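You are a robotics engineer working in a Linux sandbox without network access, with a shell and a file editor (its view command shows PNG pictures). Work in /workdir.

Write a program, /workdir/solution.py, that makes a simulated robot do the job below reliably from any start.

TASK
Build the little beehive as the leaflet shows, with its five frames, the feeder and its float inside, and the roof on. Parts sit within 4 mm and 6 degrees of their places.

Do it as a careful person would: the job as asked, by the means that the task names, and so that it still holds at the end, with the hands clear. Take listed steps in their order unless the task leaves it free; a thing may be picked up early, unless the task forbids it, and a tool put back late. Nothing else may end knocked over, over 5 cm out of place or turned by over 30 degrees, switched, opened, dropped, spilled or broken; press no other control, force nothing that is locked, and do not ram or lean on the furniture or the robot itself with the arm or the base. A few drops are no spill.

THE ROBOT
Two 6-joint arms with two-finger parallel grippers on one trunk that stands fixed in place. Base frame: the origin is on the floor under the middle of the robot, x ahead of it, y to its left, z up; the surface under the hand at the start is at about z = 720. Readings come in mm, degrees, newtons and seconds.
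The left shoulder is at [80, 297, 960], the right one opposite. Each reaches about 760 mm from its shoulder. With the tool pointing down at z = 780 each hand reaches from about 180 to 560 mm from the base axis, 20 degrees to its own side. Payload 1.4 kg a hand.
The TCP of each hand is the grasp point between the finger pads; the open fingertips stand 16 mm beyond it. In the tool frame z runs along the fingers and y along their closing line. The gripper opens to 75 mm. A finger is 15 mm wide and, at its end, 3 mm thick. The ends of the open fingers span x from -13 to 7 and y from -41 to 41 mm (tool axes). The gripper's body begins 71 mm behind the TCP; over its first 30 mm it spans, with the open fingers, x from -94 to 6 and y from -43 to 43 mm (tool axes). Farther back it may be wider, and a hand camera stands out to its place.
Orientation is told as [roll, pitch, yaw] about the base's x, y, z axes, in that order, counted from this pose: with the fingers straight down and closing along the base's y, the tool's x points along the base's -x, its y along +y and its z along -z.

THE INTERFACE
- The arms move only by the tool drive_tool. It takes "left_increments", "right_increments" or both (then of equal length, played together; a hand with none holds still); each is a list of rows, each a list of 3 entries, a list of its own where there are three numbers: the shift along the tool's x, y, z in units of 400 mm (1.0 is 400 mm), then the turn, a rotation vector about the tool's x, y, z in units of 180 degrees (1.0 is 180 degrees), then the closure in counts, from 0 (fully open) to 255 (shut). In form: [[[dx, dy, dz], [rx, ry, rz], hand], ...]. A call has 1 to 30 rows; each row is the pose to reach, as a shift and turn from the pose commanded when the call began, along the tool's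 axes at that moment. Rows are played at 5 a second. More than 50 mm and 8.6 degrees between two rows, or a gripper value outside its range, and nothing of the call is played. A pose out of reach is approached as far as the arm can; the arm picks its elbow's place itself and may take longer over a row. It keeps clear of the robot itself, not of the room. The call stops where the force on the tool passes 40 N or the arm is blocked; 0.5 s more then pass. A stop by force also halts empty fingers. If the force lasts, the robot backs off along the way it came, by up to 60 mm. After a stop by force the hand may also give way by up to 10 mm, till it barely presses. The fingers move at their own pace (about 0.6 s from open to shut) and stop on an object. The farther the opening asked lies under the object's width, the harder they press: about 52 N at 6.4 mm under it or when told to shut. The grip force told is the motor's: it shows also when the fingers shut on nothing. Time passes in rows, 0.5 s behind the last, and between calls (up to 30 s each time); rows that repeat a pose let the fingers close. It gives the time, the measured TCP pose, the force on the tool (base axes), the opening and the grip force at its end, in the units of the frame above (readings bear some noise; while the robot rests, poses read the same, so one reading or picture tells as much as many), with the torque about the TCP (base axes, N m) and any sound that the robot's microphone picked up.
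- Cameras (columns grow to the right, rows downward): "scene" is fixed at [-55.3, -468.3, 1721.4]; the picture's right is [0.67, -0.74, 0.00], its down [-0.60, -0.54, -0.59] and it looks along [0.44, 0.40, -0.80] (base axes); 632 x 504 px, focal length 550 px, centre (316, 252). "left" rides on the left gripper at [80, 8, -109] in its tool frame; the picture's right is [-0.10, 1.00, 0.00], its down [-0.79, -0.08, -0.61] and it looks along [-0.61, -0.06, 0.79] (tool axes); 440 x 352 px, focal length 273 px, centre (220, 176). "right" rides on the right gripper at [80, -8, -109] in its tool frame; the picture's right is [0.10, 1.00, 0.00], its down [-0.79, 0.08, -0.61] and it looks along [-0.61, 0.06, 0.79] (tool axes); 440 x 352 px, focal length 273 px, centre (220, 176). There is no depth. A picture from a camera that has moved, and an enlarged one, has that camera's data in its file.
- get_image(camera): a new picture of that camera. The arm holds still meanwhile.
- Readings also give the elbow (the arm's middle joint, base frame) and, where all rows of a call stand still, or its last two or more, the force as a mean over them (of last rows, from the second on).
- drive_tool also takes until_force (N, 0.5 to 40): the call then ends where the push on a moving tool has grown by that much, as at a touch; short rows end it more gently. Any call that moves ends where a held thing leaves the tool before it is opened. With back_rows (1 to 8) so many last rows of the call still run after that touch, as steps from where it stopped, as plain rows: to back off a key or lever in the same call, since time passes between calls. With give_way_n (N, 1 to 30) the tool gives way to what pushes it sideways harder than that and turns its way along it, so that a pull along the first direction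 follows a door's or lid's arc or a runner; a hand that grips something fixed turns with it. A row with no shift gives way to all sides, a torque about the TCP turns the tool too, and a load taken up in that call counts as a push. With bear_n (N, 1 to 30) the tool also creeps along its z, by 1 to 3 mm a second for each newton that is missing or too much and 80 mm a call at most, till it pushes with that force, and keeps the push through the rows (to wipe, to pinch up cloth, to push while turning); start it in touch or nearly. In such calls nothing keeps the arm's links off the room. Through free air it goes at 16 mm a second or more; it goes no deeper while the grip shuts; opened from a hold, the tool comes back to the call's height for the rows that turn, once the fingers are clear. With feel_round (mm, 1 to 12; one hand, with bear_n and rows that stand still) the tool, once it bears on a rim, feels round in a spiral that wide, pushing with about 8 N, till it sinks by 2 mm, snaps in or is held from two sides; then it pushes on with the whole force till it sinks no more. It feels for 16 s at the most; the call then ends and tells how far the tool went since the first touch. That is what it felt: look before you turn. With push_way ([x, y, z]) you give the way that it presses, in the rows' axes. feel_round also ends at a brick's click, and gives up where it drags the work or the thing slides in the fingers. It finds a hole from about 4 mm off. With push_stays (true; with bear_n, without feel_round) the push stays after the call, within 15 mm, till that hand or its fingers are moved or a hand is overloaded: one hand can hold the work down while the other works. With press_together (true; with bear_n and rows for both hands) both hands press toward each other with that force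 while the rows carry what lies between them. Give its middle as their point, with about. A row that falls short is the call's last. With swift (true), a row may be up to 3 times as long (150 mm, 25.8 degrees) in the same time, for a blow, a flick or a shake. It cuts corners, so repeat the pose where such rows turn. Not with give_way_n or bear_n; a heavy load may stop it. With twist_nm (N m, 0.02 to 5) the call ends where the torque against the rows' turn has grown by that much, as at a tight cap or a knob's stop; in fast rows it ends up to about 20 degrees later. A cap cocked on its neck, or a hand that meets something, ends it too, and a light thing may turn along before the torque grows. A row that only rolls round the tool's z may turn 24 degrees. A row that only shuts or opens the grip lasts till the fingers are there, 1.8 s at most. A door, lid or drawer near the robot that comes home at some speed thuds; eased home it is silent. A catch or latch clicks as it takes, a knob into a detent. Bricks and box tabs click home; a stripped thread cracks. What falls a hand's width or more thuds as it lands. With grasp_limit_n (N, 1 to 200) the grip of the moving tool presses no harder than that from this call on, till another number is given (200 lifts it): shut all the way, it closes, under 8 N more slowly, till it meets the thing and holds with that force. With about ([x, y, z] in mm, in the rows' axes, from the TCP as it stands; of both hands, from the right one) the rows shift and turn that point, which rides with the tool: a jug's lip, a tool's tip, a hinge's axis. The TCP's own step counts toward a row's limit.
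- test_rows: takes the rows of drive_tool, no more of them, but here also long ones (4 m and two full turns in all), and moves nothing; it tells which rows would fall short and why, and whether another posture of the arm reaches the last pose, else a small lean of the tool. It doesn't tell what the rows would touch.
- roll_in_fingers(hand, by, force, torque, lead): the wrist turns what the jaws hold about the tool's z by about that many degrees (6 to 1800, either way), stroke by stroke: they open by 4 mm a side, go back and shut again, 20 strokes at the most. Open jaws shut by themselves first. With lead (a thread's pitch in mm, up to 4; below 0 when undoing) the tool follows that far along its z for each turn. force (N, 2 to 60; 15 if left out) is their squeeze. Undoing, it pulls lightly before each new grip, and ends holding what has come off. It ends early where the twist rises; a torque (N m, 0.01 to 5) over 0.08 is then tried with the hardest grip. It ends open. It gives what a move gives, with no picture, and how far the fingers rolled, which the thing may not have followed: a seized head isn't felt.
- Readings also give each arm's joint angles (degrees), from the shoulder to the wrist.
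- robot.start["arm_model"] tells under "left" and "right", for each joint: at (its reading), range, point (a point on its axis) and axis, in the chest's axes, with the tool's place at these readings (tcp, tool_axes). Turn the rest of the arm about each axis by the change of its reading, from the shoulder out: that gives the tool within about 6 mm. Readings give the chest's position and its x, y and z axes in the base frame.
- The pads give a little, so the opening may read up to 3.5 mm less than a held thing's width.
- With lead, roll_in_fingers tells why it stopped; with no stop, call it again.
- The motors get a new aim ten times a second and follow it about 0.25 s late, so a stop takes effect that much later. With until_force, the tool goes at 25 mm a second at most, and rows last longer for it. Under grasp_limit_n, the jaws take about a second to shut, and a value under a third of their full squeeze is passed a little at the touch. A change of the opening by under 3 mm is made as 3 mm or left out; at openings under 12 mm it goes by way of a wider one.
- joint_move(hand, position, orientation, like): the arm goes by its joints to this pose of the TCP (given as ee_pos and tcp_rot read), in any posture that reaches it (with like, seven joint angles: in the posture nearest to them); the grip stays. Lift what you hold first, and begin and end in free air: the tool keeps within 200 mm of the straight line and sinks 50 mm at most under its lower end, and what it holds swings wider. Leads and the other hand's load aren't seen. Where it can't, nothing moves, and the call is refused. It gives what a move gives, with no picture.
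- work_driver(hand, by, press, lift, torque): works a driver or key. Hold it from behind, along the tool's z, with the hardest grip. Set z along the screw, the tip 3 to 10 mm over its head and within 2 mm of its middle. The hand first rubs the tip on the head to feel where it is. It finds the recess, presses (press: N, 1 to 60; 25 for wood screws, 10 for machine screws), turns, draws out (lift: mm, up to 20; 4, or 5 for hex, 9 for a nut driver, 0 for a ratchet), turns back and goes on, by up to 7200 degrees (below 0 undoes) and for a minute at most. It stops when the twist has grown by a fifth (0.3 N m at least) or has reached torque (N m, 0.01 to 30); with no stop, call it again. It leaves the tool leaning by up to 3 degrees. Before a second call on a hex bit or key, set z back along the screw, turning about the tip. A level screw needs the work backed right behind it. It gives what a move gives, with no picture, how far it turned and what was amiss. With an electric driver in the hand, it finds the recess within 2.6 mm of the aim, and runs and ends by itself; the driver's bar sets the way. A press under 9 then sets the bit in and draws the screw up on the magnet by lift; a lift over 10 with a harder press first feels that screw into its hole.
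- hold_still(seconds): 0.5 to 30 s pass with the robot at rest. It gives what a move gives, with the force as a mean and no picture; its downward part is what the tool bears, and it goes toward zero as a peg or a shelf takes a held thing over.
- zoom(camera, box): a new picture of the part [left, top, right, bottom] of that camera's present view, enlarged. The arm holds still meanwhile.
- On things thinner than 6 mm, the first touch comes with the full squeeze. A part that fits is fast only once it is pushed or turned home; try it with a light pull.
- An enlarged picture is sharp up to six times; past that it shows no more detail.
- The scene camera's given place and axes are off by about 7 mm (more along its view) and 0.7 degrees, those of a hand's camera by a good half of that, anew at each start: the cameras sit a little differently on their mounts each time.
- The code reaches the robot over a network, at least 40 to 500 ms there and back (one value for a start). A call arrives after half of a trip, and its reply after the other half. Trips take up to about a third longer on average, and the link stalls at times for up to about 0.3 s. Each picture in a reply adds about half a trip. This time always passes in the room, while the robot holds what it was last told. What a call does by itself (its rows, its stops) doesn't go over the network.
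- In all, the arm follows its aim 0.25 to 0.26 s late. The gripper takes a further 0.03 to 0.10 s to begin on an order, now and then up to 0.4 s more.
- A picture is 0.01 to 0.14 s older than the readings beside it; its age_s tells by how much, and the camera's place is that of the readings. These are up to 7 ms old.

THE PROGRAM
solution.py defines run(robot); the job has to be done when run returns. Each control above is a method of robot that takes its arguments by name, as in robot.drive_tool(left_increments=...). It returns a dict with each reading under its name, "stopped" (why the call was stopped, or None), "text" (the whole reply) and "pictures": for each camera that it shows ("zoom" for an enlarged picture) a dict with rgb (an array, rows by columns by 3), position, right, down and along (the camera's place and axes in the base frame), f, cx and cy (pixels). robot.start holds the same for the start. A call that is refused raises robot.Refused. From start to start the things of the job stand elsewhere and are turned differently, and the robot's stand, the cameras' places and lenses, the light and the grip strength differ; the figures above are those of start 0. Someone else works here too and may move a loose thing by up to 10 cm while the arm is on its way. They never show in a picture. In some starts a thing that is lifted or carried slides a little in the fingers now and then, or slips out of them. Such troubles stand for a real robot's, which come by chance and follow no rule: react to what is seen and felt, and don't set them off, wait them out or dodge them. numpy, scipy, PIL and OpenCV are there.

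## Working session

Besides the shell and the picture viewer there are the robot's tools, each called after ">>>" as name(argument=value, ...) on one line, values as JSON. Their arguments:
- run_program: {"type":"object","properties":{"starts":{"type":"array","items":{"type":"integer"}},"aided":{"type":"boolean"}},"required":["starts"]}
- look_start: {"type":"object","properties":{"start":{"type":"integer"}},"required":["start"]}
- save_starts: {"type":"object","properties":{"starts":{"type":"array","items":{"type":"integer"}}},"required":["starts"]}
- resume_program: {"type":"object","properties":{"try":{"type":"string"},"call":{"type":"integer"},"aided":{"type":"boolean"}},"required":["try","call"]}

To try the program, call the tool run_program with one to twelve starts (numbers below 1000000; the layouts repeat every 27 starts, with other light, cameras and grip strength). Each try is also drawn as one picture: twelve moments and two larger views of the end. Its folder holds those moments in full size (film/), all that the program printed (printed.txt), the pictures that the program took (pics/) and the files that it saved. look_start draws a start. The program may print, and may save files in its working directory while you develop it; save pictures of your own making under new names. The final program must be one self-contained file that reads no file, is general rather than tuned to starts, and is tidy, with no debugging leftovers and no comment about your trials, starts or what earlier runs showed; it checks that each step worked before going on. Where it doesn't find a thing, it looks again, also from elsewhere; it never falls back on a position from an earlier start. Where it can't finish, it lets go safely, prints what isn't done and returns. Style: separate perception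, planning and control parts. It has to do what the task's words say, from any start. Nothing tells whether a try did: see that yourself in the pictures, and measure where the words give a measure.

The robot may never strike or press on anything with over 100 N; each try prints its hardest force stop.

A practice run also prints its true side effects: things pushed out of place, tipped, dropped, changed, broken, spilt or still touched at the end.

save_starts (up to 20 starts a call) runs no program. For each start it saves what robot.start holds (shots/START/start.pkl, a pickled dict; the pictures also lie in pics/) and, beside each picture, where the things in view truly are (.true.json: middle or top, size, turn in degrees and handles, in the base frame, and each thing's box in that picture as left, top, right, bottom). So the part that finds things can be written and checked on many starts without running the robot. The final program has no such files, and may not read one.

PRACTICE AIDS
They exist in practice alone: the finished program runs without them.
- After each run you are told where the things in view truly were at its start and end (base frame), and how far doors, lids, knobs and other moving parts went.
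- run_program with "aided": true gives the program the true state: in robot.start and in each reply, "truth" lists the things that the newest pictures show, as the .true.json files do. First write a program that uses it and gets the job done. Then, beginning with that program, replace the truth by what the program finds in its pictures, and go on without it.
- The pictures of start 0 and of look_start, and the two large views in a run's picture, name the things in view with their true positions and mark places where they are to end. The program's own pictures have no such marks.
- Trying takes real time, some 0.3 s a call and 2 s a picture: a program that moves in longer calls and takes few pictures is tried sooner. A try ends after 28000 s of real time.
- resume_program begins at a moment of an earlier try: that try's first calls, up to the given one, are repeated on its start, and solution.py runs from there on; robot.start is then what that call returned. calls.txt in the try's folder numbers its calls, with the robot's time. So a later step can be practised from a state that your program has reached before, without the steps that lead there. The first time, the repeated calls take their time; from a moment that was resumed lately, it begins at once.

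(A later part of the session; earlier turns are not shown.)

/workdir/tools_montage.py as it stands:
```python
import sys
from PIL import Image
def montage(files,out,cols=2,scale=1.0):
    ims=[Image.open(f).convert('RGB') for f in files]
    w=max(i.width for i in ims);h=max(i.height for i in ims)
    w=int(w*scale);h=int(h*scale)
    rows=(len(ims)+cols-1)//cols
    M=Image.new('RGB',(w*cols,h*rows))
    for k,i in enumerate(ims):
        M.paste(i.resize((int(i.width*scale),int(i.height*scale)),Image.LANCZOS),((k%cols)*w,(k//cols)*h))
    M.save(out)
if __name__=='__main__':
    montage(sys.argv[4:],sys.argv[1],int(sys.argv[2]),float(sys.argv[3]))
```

View /workdir/v/a.png

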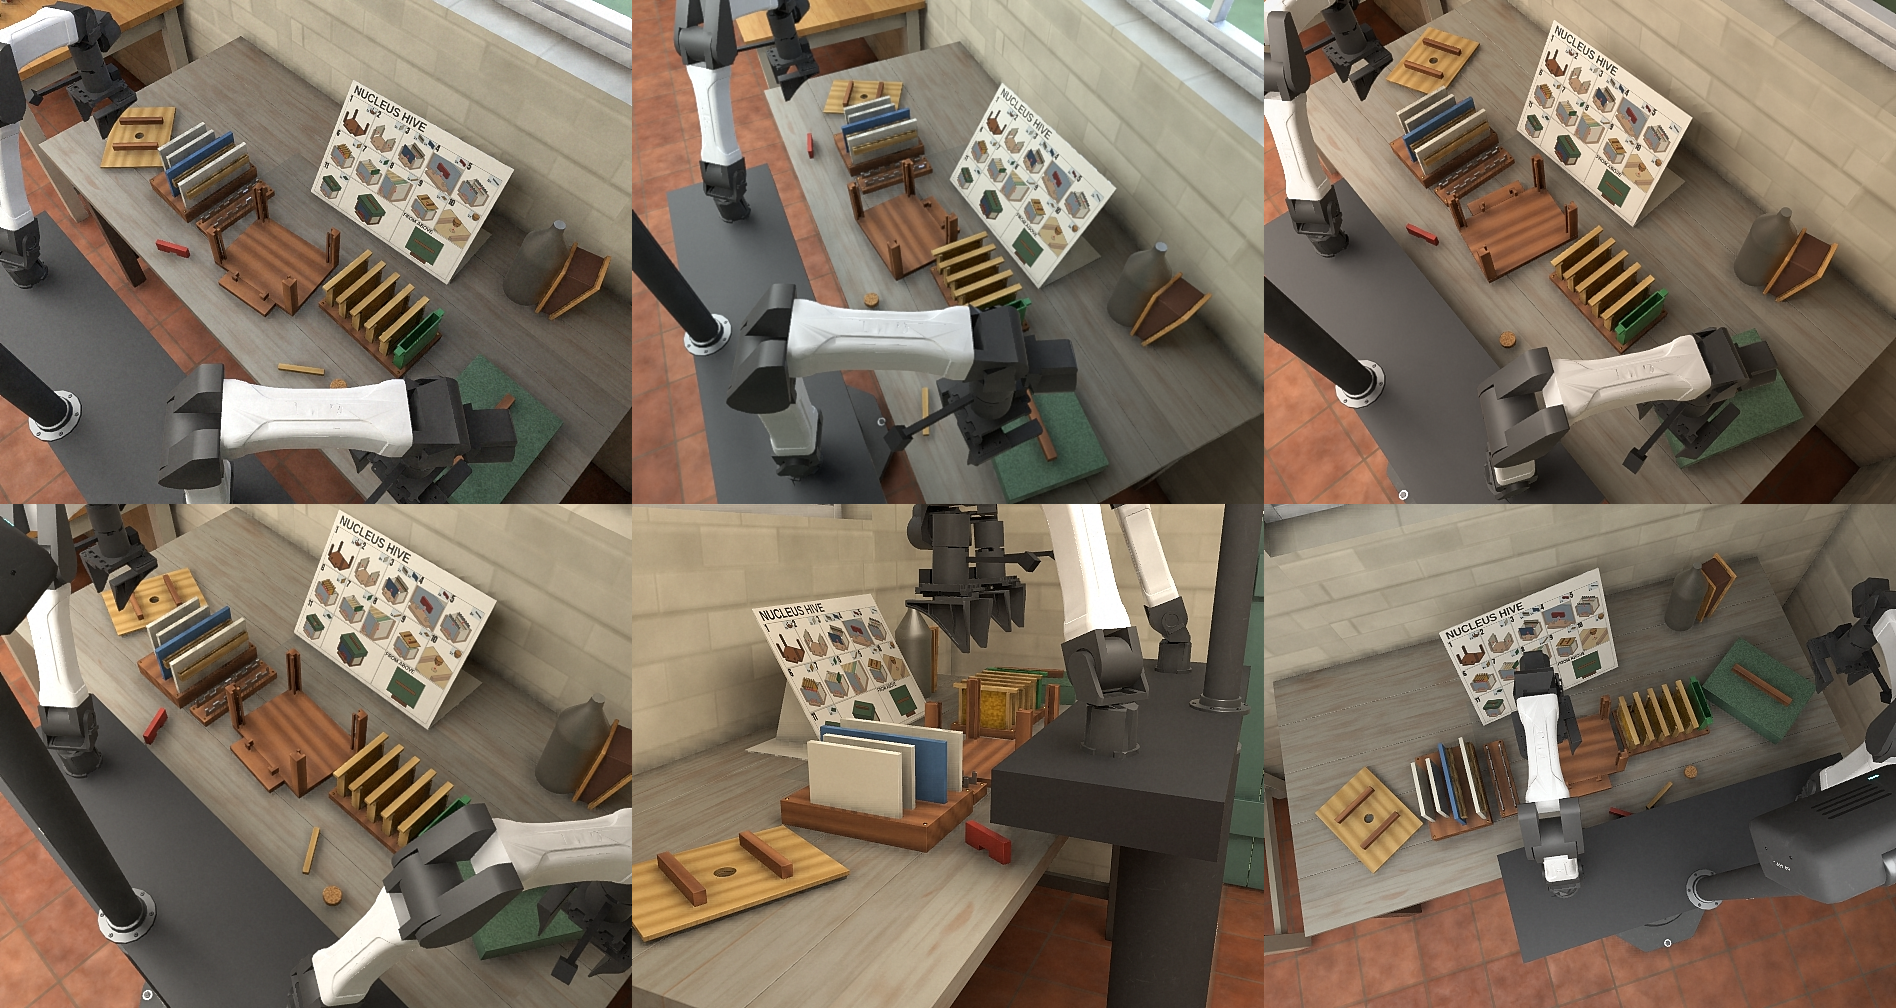

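View /workdir/v/b.png

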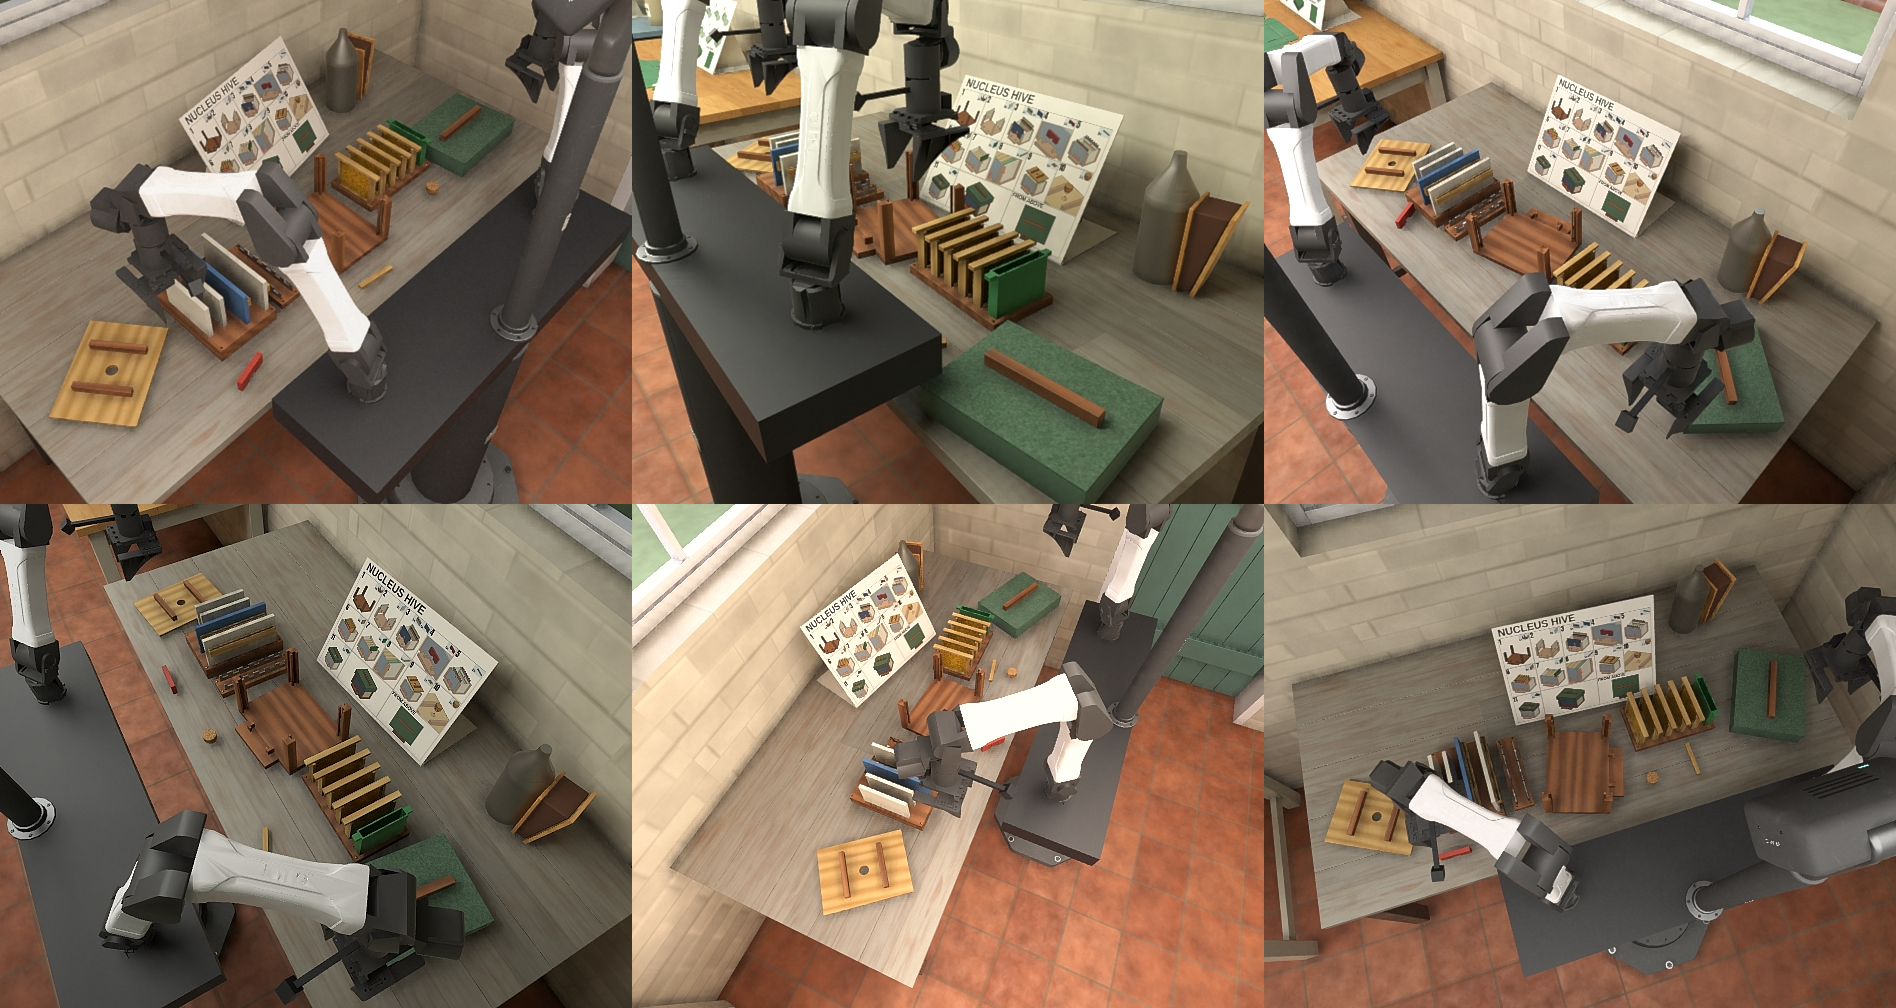

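```bash
cd /workdir; cat > solution.py <<'EOF'
import time, os, sys
import numpy as np
def run(robot):
    print(os.getcwd(), os.path.exists('/workdir/tools_montage.py'), os.cpu_count())
    import cv2, scipy
    print(cv2.__version__, scipy.__version__, np.__version__, sys.version)
    def T(name,**k):
        t=time.time()
        try:
            r=getattr(robot,name)(**k)
        except robot.Refused as e:
            print(name,'REFUSED',e); return
        print('=====',name,{a:(b if len(str(b))<80 else '...') for a,b in k.items()},'real %.2f'%(time.time()-t), list(r.get('pictures',{})), r['stopped'])
        print(r['text'])
        print([k for k in r.keys()])
        return r
    T('drive_tool',left_increments=[[[0,0,0],[0,0,0],0]]*3)
    T('drive_tool',left_increments=[[[0,-10*i/400,0],[0,0,0],0] for i in range(1,6)])
    T('hold_still',seconds=1)
    T('drive_tool',left_increments=[[[0,-1/400,0],[0,0,0],0]])
    T('get_image',camera='left')
    T('zoom',camera='left',box=[110,88,330,264])
    T('test_rows',left_increments=[[[-300/400,0,0],[0,0,0],0]])
    T('joint_move',hand='left',position=[350,250,980],orientation=[0,-20,30])
    T('drive_tool',left_increments=[[[0,0,0],[0,0,0],255]])
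    T('drive_tool',left_increments=[[[0,0,0],[0,0,0],128]])
    T('get_image',camera='scene')
EOF
```

```text
(no output)
```

>>> run_program(starts=[0], aided=true)

```text
start 0: the program ran to its end; ended at 9 s after 11 calls; force stops 0; side effects: none; picture: runs/004_start0/film.png
truly, at the start (base frame, mm): hive floor middle [484.0, 206.0, 785.0], turned 179.0 degrees; hive end wall middle [475.0, 543.0, 785.0], turned -90.0 degrees; hive front wall middle [475.0, 499.0, 785.0], turned 0.0 degrees; hive back wall middle [475.0, 446.0, 785.0], turned 0.0 degrees; notched runner middle [475.0, 403.0, 743.0], turned 0.0 degrees; notched runner middle [475.0, 370.0, 743.0], turned 0.0 degrees; comb frame middle [505.0, 28.0, 774.0], turned -90.0 degrees; comb frame middle [505.0, -12.0, 774.0], turned -90.0 degrees; comb frame middle [505.0, -52.0, 774.0], turned -90.0 degrees; comb frame middle [505.0, -92.0, 774.0], turned -90.0 degrees; comb frame middle [505.0, -132.0, 774.0], turned -90.0 degrees; syrup feeder middle [505.0, -172.0, 774.0], turned -90.0 degrees; feeder float middle [348.0, -11.0, 726.0], turned -3.0 degrees; entrance block middle [309.0, 352.0, 735.0], turned -97.0 degrees; crown board middle [557.0, 755.0, 734.0], turned 158.0 degrees; feed hole cork middle [317.0, 80.0, 732.0], turned 24.0 degrees
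truly, at the end (base frame, mm): hive floor middle [484.0, 206.0, 785.0], turned 179.0 degrees; hive end wall middle [475.0, 580.0, 785.0], turned -90.0 degrees; hive end wall middle [475.0, 543.0, 785.0], turned -90.0 degrees; hive front wall middle [475.0, 499.0, 785.0], turned 0.0 degrees; hive back wall middle [475.0, 446.0, 785.0], turned 0.0 degrees; notched runner middle [475.0, 403.0, 743.0], turned 0.0 degrees; notched runner middle [475.0, 370.0, 743.0], turned 0.0 degrees; comb frame middle [505.0, 28.0, 774.0], turned -90.0 degrees; comb frame middle [505.0, -12.0, 774.0], turned -90.0 degrees; comb frame middle [505.0, -52.0, 774.0], turned -90.0 degrees; comb frame middle [505.0, -92.0, 774.0], turned -90.0 degrees; comb frame middle [505.0, -132.0, 774.0], turned -90.0 degrees; syrup feeder middle [505.0, -172.0, 774.0], turned -90.0 degrees; feeder float middle [348.0, -11.0, 726.0], turned -3.0 degrees; entrance block middle [309.0, 352.0, 735.0], turned -97.0 degrees; crown board middle [557.0, 755.0, 734.0], turned 158.0 degrees
ft_joint angles: [11.6, -2.0, 0.0, 106.1, 60.8, 103.1, 39.9]
left_elbow: [71.0, 297.9, 1223.9]
right_ee_pos: [294.9, -405.0, 975.5]
right_tcp_rot: [-0.4, 0.2, -0.2]
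right_force: [-0.3, -0.3, -0.1]
right_mean force: [-0.21, 0.09, -0.16]
right_ft_torque: [0.04, -0.01, 0.01]
right_grip_width: 75.0
right_finger_force: 0.1
right_joint angles: [-20.4, 5.7, 0.0, 99.7, 74.7, 90.4, -20.2]
right_elbow: [103.0, -316.0, 1223.1]
left joints allow a turn about the tool's z of: [170.0, -80.0]
chest position: [0.0, 0.1, 960.0]
chest axes: [[1.0, 0.0, 0.0], [0.0, 1.0, 0.0], [0.0, 0.0, 1.0]]
['stopped', 'text', 'time', 'left_ee_pos', 'left_tcp_rot', 'left_force', 'left_mean force', 'left_ft_torque', 'left_grip_width', 'left_finger_force', 'left_joint angles', 'left_elbow', 'right_ee_pos', 'right_tcp_rot', 'right_force', 'right_mean force', 'right_ft_torque', 'right_grip_width', 'right_finger_force', 'right_joint angles', 'right_elbow', "left joints allow a turn about the tool's z of", 'chest position', 'chest axes', 'truth', 'pictures']
===== drive_tool {'left_increments': [[[0, 0, 0], [0, 0, 0], 128]]} real 0.58 [] None
time: 9.0
left_ee_pos: [350.6, 250.0, 980.2]
left_tcp_rot: [-0.1, -20.0, 29.9]
left_force: [-2.3, -0.2, -1.5]
left_mean force: [-2.21, 0.82, -1.34]
left_ft_torque: [-0.04, -0.02, -0.01]
left_grip_width: 37.0
left_finger_force: 0.2
left_joint angles: [11.8, -1.9, 0.0, 105.9, 60.8, 103.1, 39.9]
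left_elbow: [71.0, 297.9, 1223.9]
right_ee_pos: [294.9, -405.0, 975.5]
right_tcp_rot: [-0.4, 0.2, -0.2]
right_force: [0.0, 0.0, 0.3]
right_mean force: [0.12, 0.2, -0.22]
right_ft_torque: [0.03, 0.03, 0.02]
right_grip_width: 75.0
right_finger_force: 0.0
right_joint angles: [-20.4, 5.7, 0.0, 99.7, 74.7, 90.4, -20.2]
right_elbow: [103.0, -316.0, 1223.1]
left joints allow a turn about the tool's z of: [170.0, -80.0]
chest position: [0.0, 0.1, 960.0]
chest axes: [[1.0, 0.0, 0.0], [0.0, 1.0, 0.0], [0.0, 0.0, 1.0]]
['stopped', 'text', 'time', 'left_ee_pos', 'left_tcp_rot', 'left_force', 'left_mean force', 'left_ft_torque', 'left_grip_width', 'left_finger_force', 'left_joint angles', 'left_elbow', 'right_ee_pos', 'right_tcp_rot', 'right_force', 'right_mean force', 'right_ft_torque', 'right_grip_width', 'right_finger_force', 'right_joint angles', 'right_elbow', "left joints allow a turn about the tool's z of", 'chest position', 'chest axes', 'truth', 'pictures']
===== get_image {'camera': 'scene'} real 0.52 ['scene'] None
taken
['stopped', 'text', 'taken', 'truth', 'pictures']
```

```bash
cd /workdir; grep -v "^right_\|^chest\|^\['stopped\|elbow" runs/004_start0/printed.txt; cat runs/004_start0/calls.txt; ls runs/004_start0/pics
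```

```text
/workdir/runs/004_start0 True 2
4.12.0 1.16.1 2.3.5 3.13.15 (main, Aug  5 2026, 12:25:43) [GCC 15.3.0]
===== drive_tool {'left_increments': '...'} real 0.70 [] None
time: 1.3
left_ee_pos: [295.5, 263.9, 992.8]
left_tcp_rot: [0.3, -0.2, -0.2]
left_force: [-0.2, 1.0, -0.3]
left_mean force: [-0.46, 0.0, 0.04]
left_ft_torque: [0.0, 0.01, 0.02]
left_grip_width: 75.0
left_finger_force: 0.0
left_joint angles: [7.6, 2.0, 0.0, 99.6, 78.3, 90.3, 7.4]
left joints allow a turn about the tool's z of: [130.0, -110.0]
===== drive_tool {'left_increments': '...'} real 0.87 [] None
time: 2.9
left_ee_pos: [294.2, 214.0, 992.2]
left_tcp_rot: [0.2, -0.1, -0.5]
left_force: [-2.8, 1.8, -1.6]
left_ft_torque: [0.0, 0.01, -0.02]
left_grip_width: 75.0
left_finger_force: 0.0
left_joint angles: [17.4, 4.1, 0.0, 97.5, 78.3, 90.2, 16.9]
left joints allow a turn about the tool's z of: [140.0, -100.0]
===== hold_still {'seconds': 1} real 0.84 [] None
time: 4.5
left_ee_pos: [294.3, 214.0, 992.2]
left_tcp_rot: [0.2, -0.1, -0.5]
left_force: [-1.8, 0.8, -0.8]
left_mean force: [-2.46, 1.11, -1.16]
left_ft_torque: [-0.06, 0.01, -0.04]
left_grip_width: 75.0
left_finger_force: 0.0
left_joint angles: [17.4, 4.1, 0.0, 97.5, 78.3, 90.2, 16.9]
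===== drive_tool {'left_increments': [[[0, -0.0025, 0], [0, 0, 0], 0]]} real 0.48 [] None
time: 5.3
left_ee_pos: [294.9, 213.0, 992.3]
left_tcp_rot: [0.2, -0.2, -0.4]
left_force: [-2.0, 1.3, -1.7]
left_ft_torque: [-0.01, 0.0, -0.02]
left_grip_width: 75.0
left_finger_force: 0.1
left_joint angles: [17.5, 4.3, 0.0, 97.4, 78.3, 90.2, 17.1]
left joints allow a turn about the tool's z of: [140.0, -100.0]
===== get_image {'camera': 'left'} real 0.52 ['left'] None
taken
===== zoom {'camera': 'left', 'box': [110, 88, 330, 264]} real 0.32 ['zoom'] None
2.00 times; it has an f, cx and cy of its own
===== test_rows {'left_increments': [[[-0.75, 0, 0], [0, 0, 0], 0]]} real 0.16 [] None
left hand would fall short: row 1 (row 1: joint 4 at its end (1 is at the shoulder); short by 176.0 mm and 0.0 degrees; no clear posture reaches the last pose from here; it does with the tool turned by [0.0, -30.0, 0.0] degrees about the base axes)
===== joint_move {'hand': 'left', 'position': [350, 250, 980], 'orientation': [0, -20, 30]} real 0.57 [] None
time: 6.8
left_ee_pos: [349.5, 249.5, 979.5]
left_tcp_rot: [0.1, -19.7, 29.6]
left_force: [1.5, -0.2, 1.1]
left_ft_torque: [-0.03, 0.05, -0.07]
left_grip_width: 75.0
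left_finger_force: 0.0
left_joint angles: [11.8, -1.8, 0.0, 105.9, 61.0, 103.0, 39.8]
===== drive_tool {'left_increments': [[[0, 0, 0], [0, 0, 0], 255]]} real 0.70 [] None
time: 8.0
left_ee_pos: [349.6, 250.5, 979.2]
left_tcp_rot: [0.0, -19.9, 30.0]
left_force: [-0.2, -0.2, -1.9]
left_mean force: [-0.18, -0.32, -0.47]
left_ft_torque: [0.0, 0.0, 0.05]
left_grip_width: 0.0
left_finger_force: 34.7
left_joint angles: [11.6, -2.0, 0.0, 106.1, 60.8, 103.1, 39.9]
left joints allow a turn about the tool's z of: [170.0, -80.0]
===== drive_tool {'left_increments': [[[0, 0, 0], [0, 0, 0], 128]]} real 0.58 [] None
time: 9.0
left_ee_pos: [350.6, 250.0, 980.2]
left_tcp_rot: [-0.1, -20.0, 29.9]
left_force: [-2.3, -0.2, -1.5]
left_mean force: [-2.21, 0.82, -1.34]
left_ft_torque: [-0.04, -0.02, -0.01]
left_grip_width: 37.0
left_finger_force: 0.2
left_joint angles: [11.8, -1.9, 0.0, 105.9, 60.8, 103.1, 39.9]
left joints allow a turn about the tool's z of: [170.0, -80.0]
===== get_image {'camera': 'scene'} real 0.52 ['scene'] None
taken
1 1.3 s drive_tool
2 2.9 s drive_tool
3 4.5 s hold_still
4 5.3 s drive_tool
5 5.5 s get_image
6 5.6 s zoom
7 5.8 s test_rows
8 6.8 s joint_move
9 8.0 s drive_tool
10 9.0 s drive_tool
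11 9.2 s get_image
000_left.json
000_left.png
000_right.json
000_right.png
000_scene.json
000_scene.png
006_left.json
006_left.png
007_zoom.json
007_zoom.png
012_scene.json
012_scene.png
```

```bash
mkdir -p /workdir/dev; cd /workdir/dev; cat > kin0.py <<'EOF'
import numpy as np
from scipy.spatial.transform import Rotation as Rot
DOWN=np.diag([-1.,1,-1])
def rx(a): c,s=np.cos(np.radians(a)),np.sin(np.radians(a)); return np.array([[1,0,0],[0,c,-s],[0,s,c]])
def ry(a): c,s=np.cos(np.radians(a)),np.sin(np.radians(a)); return np.array([[c,0,s],[0,1,0],[-s,0,c]])
def rz(a): c,s=np.cos(np.radians(a)),np.sin(np.radians(a)); return np.array([[c,-s,0],[s,c,0],[0,0,1]])
def pose(R=np.eye(3),p=(0,0,0)):
    T=np.eye(4);T[:3,:3]=R;T[:3,3]=p;return T
def inv(T): return pose(T[:3,:3].T,-T[:3,:3].T@T[:3,3])
def from_rpy(p,r): return pose(rz(r[2])@ry(r[1])@rx(r[0])@DOWN,p)
def to_rpy(T): return Rot.from_matrix(T[:3,:3]@DOWN).as_euler('xyz',degrees=True)
L1,L2X,L2Z,L3,L4,OFF=264.,245.,60.,73.9,166.5,43.6
def fk(side,q):
    s=1 if side=='left' else -1
    T=pose(rz(-s*q[0]),(60,s*300,960))@pose(ry(q[1]),(20,0,0))@pose(ry(q[2]),(0,0,L1))@pose(ry(q[3]),(-L2Z,0,L2X))
    T=T@pose(rx(-s*(q[4]-90)),(0,0,L3))@pose(rz(-s*q[5]),(0,0,0))@pose(np.eye(3),(OFF,0,L4))
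    return T
def ik(side,T):
    s=1 if side=='left' else -1
    R=T[:3,:3];W=T[:3,3]-L4*R[:,2]-OFF*R[:,0]-np.array([60,s*300,960])
    a=np.degrees(np.arctan2(W[1],W[0]));A=rz(a);z=A.T@R[:,2];w=A.T@W
    b=np.degrees(np.arcsin(-z[1]));p=np.degrees(np.arctan2(z[0],z[2]))%360
    u=w-np.array([20,0,0])-L3*ry(p)[:,2]
    L2=np.hypot(L2X,L2Z);d=np.hypot(u[0],u[2]);c=(d*d-L1*L1-L2*L2)/(2*L1*L2)
    if abs(c)>1: return None
    e=np.arccos(c);q2=np.degrees(np.arctan2(u[0],u[2])-np.arctan2(L2*np.sin(e),L1+L2*np.cos(e)))
    q3=np.degrees(e+np.arctan2(L2Z,L2X))
    M=(A@ry(p)@rx(b)).T@R
    return np.array([-s*a,q2,q3,p-q2-q3,90-s*b,-s*np.degrees(np.arctan2(M[1,0],M[0,0]))])
LO=np.array([-148,-88,2,-88,2,-118.]);HI=np.array([173,118,175,88,178,118.])
def ok(side,T,m=2):
    q=ik(side,T); return q is not None and np.all(q>LO+m) and np.all(q<HI-m)
def cam_in_tool(side):
    s=1 if side=='left' else -1
    return None
if __name__=='__main__':
    import pickle
    np.set_printoptions(precision=2,suppress=True)
    for st in (0,1,5,7):
        d=pickle.load(open(f'/workdir/shots/{st}/start.pkl','rb'))
        for side in ('left','right'):
            m=d['arm_model'][side];q=np.delete(m['at'],2)
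            T=fk(side,q);print(side,q,T[:3,3]-np.array(m['tcp'])-[0,0,960],np.abs(T[:3,:3].T-np.array(m['tool_axes'])).max(), ik(side,T)-q)
            P=d['pictures'][side];C=pose(np.array([P['right'],P['down'],P['along']]).T,P['position'])
            np.set_printoptions(precision=4,suppress=True);print((inv(T)@C)[:3].ravel())
    print(fk('left',[11.8,-1.8,105.9,61,103,39.8])[:3,3],to_rpy(fk('left',[11.8,-1.8,105.9,61,103,39.8])))
EOF
python3 kin0.py
```

```text
left [ 7.63  2.02 99.55 78.31 90.33  7.39] [ 0.4   0.01 -0.04] 0.00021780354212937517 [ 0.  0.  0. -0.  0.  0.]
[  -0.0967   -0.7875   -0.6088   80.1212    0.9953   -0.076    -0.0596
    7.7469    0.0007   -0.6118    0.7911 -108.8269]
right [-20.39   5.67  99.68  74.7   90.43 -20.19] [ 0.4083  0.05   -0.1337] 0.0001327143459902611 [-0.  0. -0.  0.  0. -0.]
[   0.0982   -0.7871   -0.6089   80.3568    0.9952    0.0778    0.0599
   -7.8664    0.0003   -0.6118    0.7909 -109.2098]
left [-29.47  25.76  79.74  74.13  90.43 -29.19] [ 0.4419 -0.04   -0.1678] 0.000122496118064462 [ 0.  0.  0.  0.  0. -0.]
[  -0.0985   -0.7864   -0.6097   80.4935    0.9952   -0.0774   -0.0609
    8.0902    0.0006   -0.6127    0.7904 -108.6538]
right [-39.42   4.03  92.4   83.09  90.51 -39.16] [ 0.3639  0.0308 -0.0907] 8.072699535056926e-05 [ 0.  0.  0. -0.  0.  0.]
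[   0.0968   -0.7869   -0.6096   80.5394    0.9954    0.0769    0.0586
   -7.831     0.0008   -0.6124    0.7907 -109.1739]
left [34.39 21.73 85.33 72.64 89.64 34.07] [ 0.4168 -0.0681 -0.1057] 0.00010461430624406683 [ 0.  0. -0.  0.  0.  0.]
[  -0.0978   -0.7869   -0.6093   80.3779    0.9953   -0.0777   -0.0596
    7.8323   -0.0004   -0.6122    0.7907 -108.8388]
right [19.64 18.55 89.62 71.33 89.7  19.32] [ 0.3839 -0.037  -0.0799] 0.00014111597153647955 [-0.  0.  0. -0.  0. -0.]
[   0.0968   -0.7866   -0.6098   81.2298    0.9954    0.0762    0.0596
   -7.9552   -0.0003   -0.6127    0.7903 -108.676 ]
left [-22.96  25.7   80.14  73.68  90.32 -22.65] [ 0.3286 -0.0015 -0.0995] 0.00018952779545507864 [-0. -0.  0.  0.  0. -0.]
[  -0.0974   -0.7869   -0.6093   80.586     0.9952   -0.0769   -0.0599
    7.7537    0.0003   -0.6122    0.7907 -108.8898]
right [-48.5   23.14  82.97  73.5   90.41 -48.29] [ 0.3879  0.0076 -0.1335] 5.079228632105825e-05 [-0.  0. -0.  0.  0. -0.]
[   0.0976   -0.787    -0.6091   80.453     0.9952    0.0774    0.0594
   -7.6806    0.0004   -0.612     0.7909 -109.2979]
[349.7913 249.9418 979.5032] [  0.1474 -19.6761  29.6816]
```

```bash
cd /workdir/dev; sed -i 's/166.5,43.6/166.5,44.0/' kin0.py; cat >> kin0.py <<'EOF'
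def cam_in_tool(side):
    s=1 if side=='left' else -1
    M=np.array([[-0.0975*s,-0.7869,-0.6093],[0.9952,-0.077*s,-0.0597*s],[0,-0.6123,0.7907]])
    return pose(Rot.from_matrix(M).as_matrix(),(80.45,7.83*s,-109.0))
EOF
cat > rec.py <<'EOF'
import pickle, numpy as np
from kin0 import *
class Rec:
    def __init__(s,robot):
        s.r=robot;s.last=robot.start;s.items=[]
    def go(s,side,T):
        try:
            s.last=s.r.joint_move(hand=side,position=[float(x) for x in T[:3,3]],orientation=[float(x) for x in to_rpy(T)])
            if s.last['stopped']: print('stopped',s.last['stopped'])
            return True
        except s.r.Refused as e:
            print('refused',e);return False
    def shot(s,side,tag,box=None):
        r=s.r.get_image(camera=side) if box is None else s.r.zoom(camera=side,box=[float(b) for b in box])
        P=list(r['pictures'].values())[0]
        it=dict(side=side,tag=tag,pic=P,truth=r.get('truth'),read={k:v for k,v in s.last.items() if k not in('pictures','text','truth')},box=box)
        s.items.append(it);return it
    def save(s,name='rec.pkl'): pickle.dump(s.items,open(name,'wb'))
def view(side,P,yaw,lean,d,uv=(220,110),roll=0):
    R=rz(yaw)@ry(-lean)@rx(roll)@DOWN
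    C=cam_in_tool(side);ray=np.array([(uv[0]-220)/273.4,(uv[1]-176)/273.4,1]);ray/=np.linalg.norm(ray)
    return pose(R,np.array(P)-R@(C[:3,3]+d*C[:3,:3]@ray))
def box_at(side,T,P,z):
    c=inv(T@cam_in_tool(side))@np.r_[P,1];u,v=220+273.4*c[0]/c[2],176+273.4*c[1]/c[2]
    w,h=220/z,176/z;u=np.clip(u,w,440-w);v=np.clip(v,h,352-h)
    return [u-w,v-h,u+w,v+h]
EOF
cd /workdir; cat > solution.py <<'EOF'
import sys; sys.path.insert(0,'/workdir/dev')
from rec import *
def run(robot):
    R=Rec(robot)
    jobs=[('left','hive',(484,206,780),[(0,0,330),(-40,0,300),(-80,-10,300),(40,0,300),(-20,20,330),(-20,-20,300)]),
      ('left','walls',(475,510,790),[(0,0,300),(40,0,280),(80,-10,280),(-50,-10,280),(20,20,300)]),
      ('left','runners',(475,386,750),[(0,0,300),(60,-10,270),(-40,-10,270)]),
      ('left','block',(309,352,735),[(0,-10,280),(60,-10,270),(-60,-10,270)]),
      ('left','crown',(557,755,734),[(45,10,330),(20,15,350),(70,10,350)]),
      ('left','cork',(317,80,732),[(-40,0,280),(-80,-10,270)]),
      ('left',None,(300,420,1000),None),
      ('right','frames',(505,-70,790),[(0,0,300),(40,0,280),(80,-10,280),(-40,-10,280),(20,20,300)]),
      ('right','feeder',(505,-172,790),[(0,-15,230),(80,-10,250)]),
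      ('right','float',(348,-11,726),[(45,0,280),(0,-10,280)]),
      ('right','roof',(400,-400,750),[(0,-10,350),(-50,-10,350),(50,-10,350)])]
    for side,tag,P,views in jobs:
        if tag is None:
            R.go(side,from_rpy(P,(0,0,20)));continue
        for yaw,lean,d in views:
            T=view(side,P,yaw,lean,d)
            low=min((T@np.r_[p,1])[2] for p in ([0,40,16],[0,-40,16],[100,8,-109]))
            if not ok(side,T) or low<(875 if tag not in('crown','roof','float','block','cork') else 860):
                print('skip',tag,yaw,lean,d,ok(side,T),low);continue
            if R.go(side,T):
                R.last=robot.hold_still(seconds=0.5)
                R.shot(side,tag)
                R.shot(side,tag,box_at(side,T,P,{'block':3,'cork':4,'float':2.5,'feeder':2}.get(tag,1.5)))
    R.save()
EOF
```

```text
(no output)
```

>>> run_program(starts=[0], aided=true)

```text
start 0: the program ran to its end; ended at 32 s after 45 calls; force stops 0; side effects: none; picture: runs/005_start0/film.png
truly, at the start (base frame, mm): hive floor middle [484.0, 206.0, 785.0], turned 179.0 degrees; hive end wall middle [475.0, 543.0, 785.0], turned -90.0 degrees; hive front wall middle [475.0, 499.0, 785.0], turned 0.0 degrees; hive back wall middle [475.0, 446.0, 785.0], turned 0.0 degrees; notched runner middle [475.0, 403.0, 743.0], turned 0.0 degrees; notched runner middle [475.0, 370.0, 743.0], turned 0.0 degrees; comb frame middle [505.0, 28.0, 774.0], turned -90.0 degrees; comb frame middle [505.0, -12.0, 774.0], turned -90.0 degrees; comb frame middle [505.0, -52.0, 774.0], turned -90.0 degrees; comb frame middle [505.0, -92.0, 774.0], turned -90.0 degrees; comb frame middle [505.0, -132.0, 774.0], turned -90.0 degrees; syrup feeder middle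 [505.0, -172.0, 774.0], turned -90.0 degrees; feeder float middle [348.0, -11.0, 726.0], turned -3.0 degrees; entrance block middle [309.0, 352.0, 735.0], turned -97.0 degrees; crown board middle [557.0, 755.0, 734.0], turned 158.0 degrees; feed hole cork middle [317.0, 80.0, 732.0], turned 24.0 degrees
truly, at the end (base frame, mm): hive floor middle [484.0, 206.0, 785.0], turned 179.0 degrees; hive end wall middle [475.0, 580.0, 785.0], turned -90.0 degrees; hive end wall middle [475.0, 543.0, 785.0], turned -90.0 degrees; hive front wall middle [475.0, 499.0, 785.0], turned 0.0 degrees; hive back wall middle [475.0, 446.0, 785.0], turned 0.0 degrees; notched runner middle [475.0, 403.0, 743.0], turned 0.0 degrees; notched runner middle [475.0, 370.0, 743.0], turned 0.0 degrees; comb frame middle [505.0, 28.0, 774.0], turned -90.0 degrees; comb frame middle [505.0, -12.0, 774.0], turned -90.0 degrees; comb frame middle [505.0, -52.0, 774.0], turned -90.0 degrees; comb frame middle [505.0, -92.0, 774.0], turned -90.0 degrees; comb frame middle [505.0, -132.0, 774.0], turned -90.0 degrees; syrup feeder middle [505.0, -172.0, 774.0], turned -90.0 degrees; feeder float middle [348.0, -11.0, 726.0], turned -3.0 degrees; entrance block middle [309.0, 352.0, 735.0], turned -97.0 degrees; crown board middle [557.0, 755.0, 734.0], turned 158.0 degrees
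skip hive -80 -10 300 False 933.6859887480272
skip hive -20 -20 300 False 934.0243251848761
skip walls 0 0 300 False 938.6779813119321
skip walls 40 0 280 False 920.4327825578032
skip walls 80 -10 280 False 924.3021918301699
skip walls -50 -10 280 False 924.3021918301699
skip runners 60 -10 270 True 874.6102933712414
skip runners -40 -10 270 True 874.6102933712414
skip block 60 -10 270 True 859.6102933712414
skip block -60 -10 270 True 859.6102933712414
skip crown 45 10 330 False 897.9808128365211
skip crown 20 15 350 False 905.5642254508016
skip crown 70 10 350 False 914.5330422952934
skip cork -80 -10 270 True 856.6102933712414
skip frames 0 0 300 False 938.6779813119321
skip frames 40 0 280 False 920.4327825578032
skip frames 80 -10 280 False 924.3021918301699
skip frames -40 -10 280 False 924.3021918301699
skip feeder 0 -15 230 False 875.3748902062262
skip feeder 80 -10 250 False 895.2264964533842
skip float 45 0 280 True 856.4327825578032
skip roof 0 -10 350 False 952.1454810426701
skip roof -50 -10 350 False 952.1454810426701
```

```bash
cd /workdir; ls runs/005_start0/pics/*zoom.png | wc -l; python3 tools_montage.py v/a.png 4 1 $(ls runs/005_start0/pics/*zoom.png)
```

```text
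11
```

View /workdir/v/a.png

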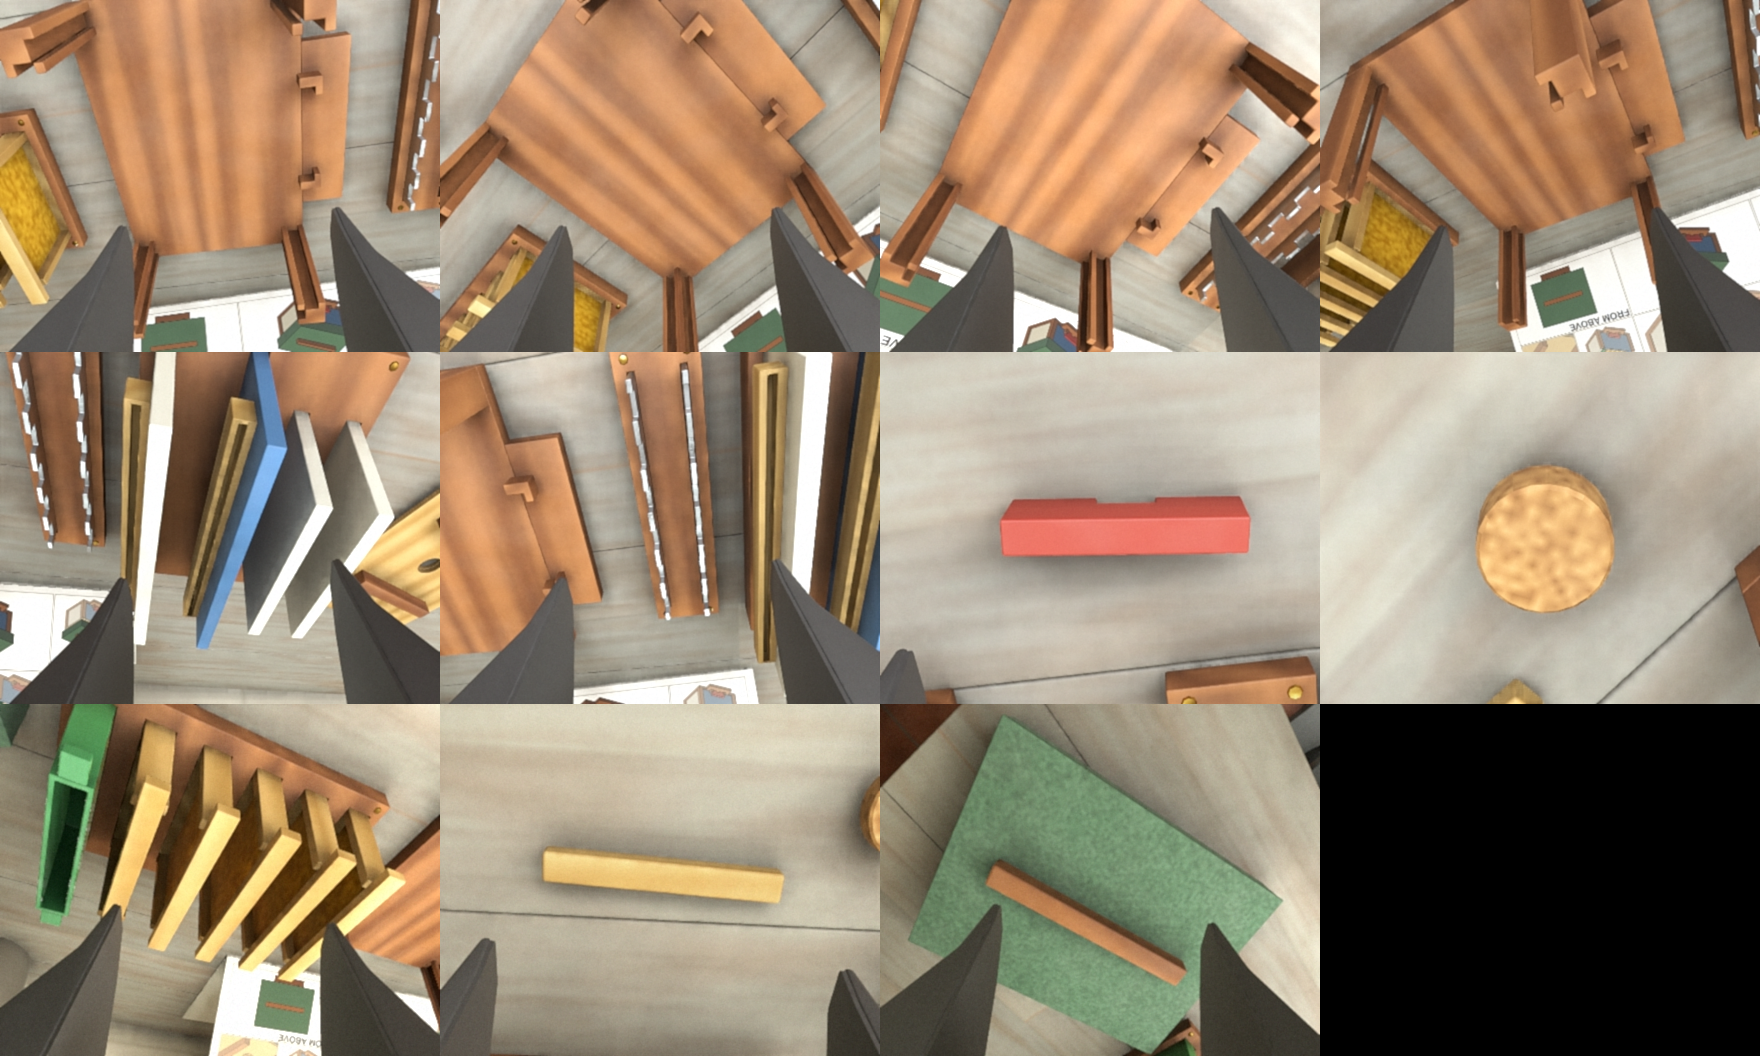

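```bash
cd /workdir
cat > solution.py <<'EOF'
import sys; sys.path.insert(0,'/workdir/dev')
from rec import *
def run(robot):
    R=Rec(robot)
    R.go('left',from_rpy((200,620,1060),(0,0,60)))
    R.go('right',from_rpy((200,-620,1060),(0,0,-60)))
    it=R.shot('scene','all');P=it['pic']
    C=pose(np.array([P['right'],P['down'],P['along']]).T,P['position'])
    seen=[]
    def zoom(tag,p,z):
        c=inv(C)@np.r_[p,1];u,v=P['cx']+P['f']*c[0]/c[2],P['cy']+P['f']*c[1]/c[2]
        z=min(6,z*c[2]/P['f']/2)
        w,h=316/z,252/z;u=np.clip(u,w,632-w);v=np.clip(v,h,504-h)
        R.shot('scene',tag,[u-w,v-h,u+w,v+h])
    names={}
    for t in it['truth']: names.setdefault(t['name'],[]).append(t['centre'])
    for n,z in (('hive floor',3.3),('hive front wall',3.3),('notched runner',5),('comb frame',3.3),('syrup feeder',6),('crown board',4),('roof',3.5),('entrance block',8),('feed hole cork',8)):
        if n in names: zoom(n,np.mean(names[n],0),z)
    print(list(names))
    R.save()
EOF
```

```text
(no output)
```

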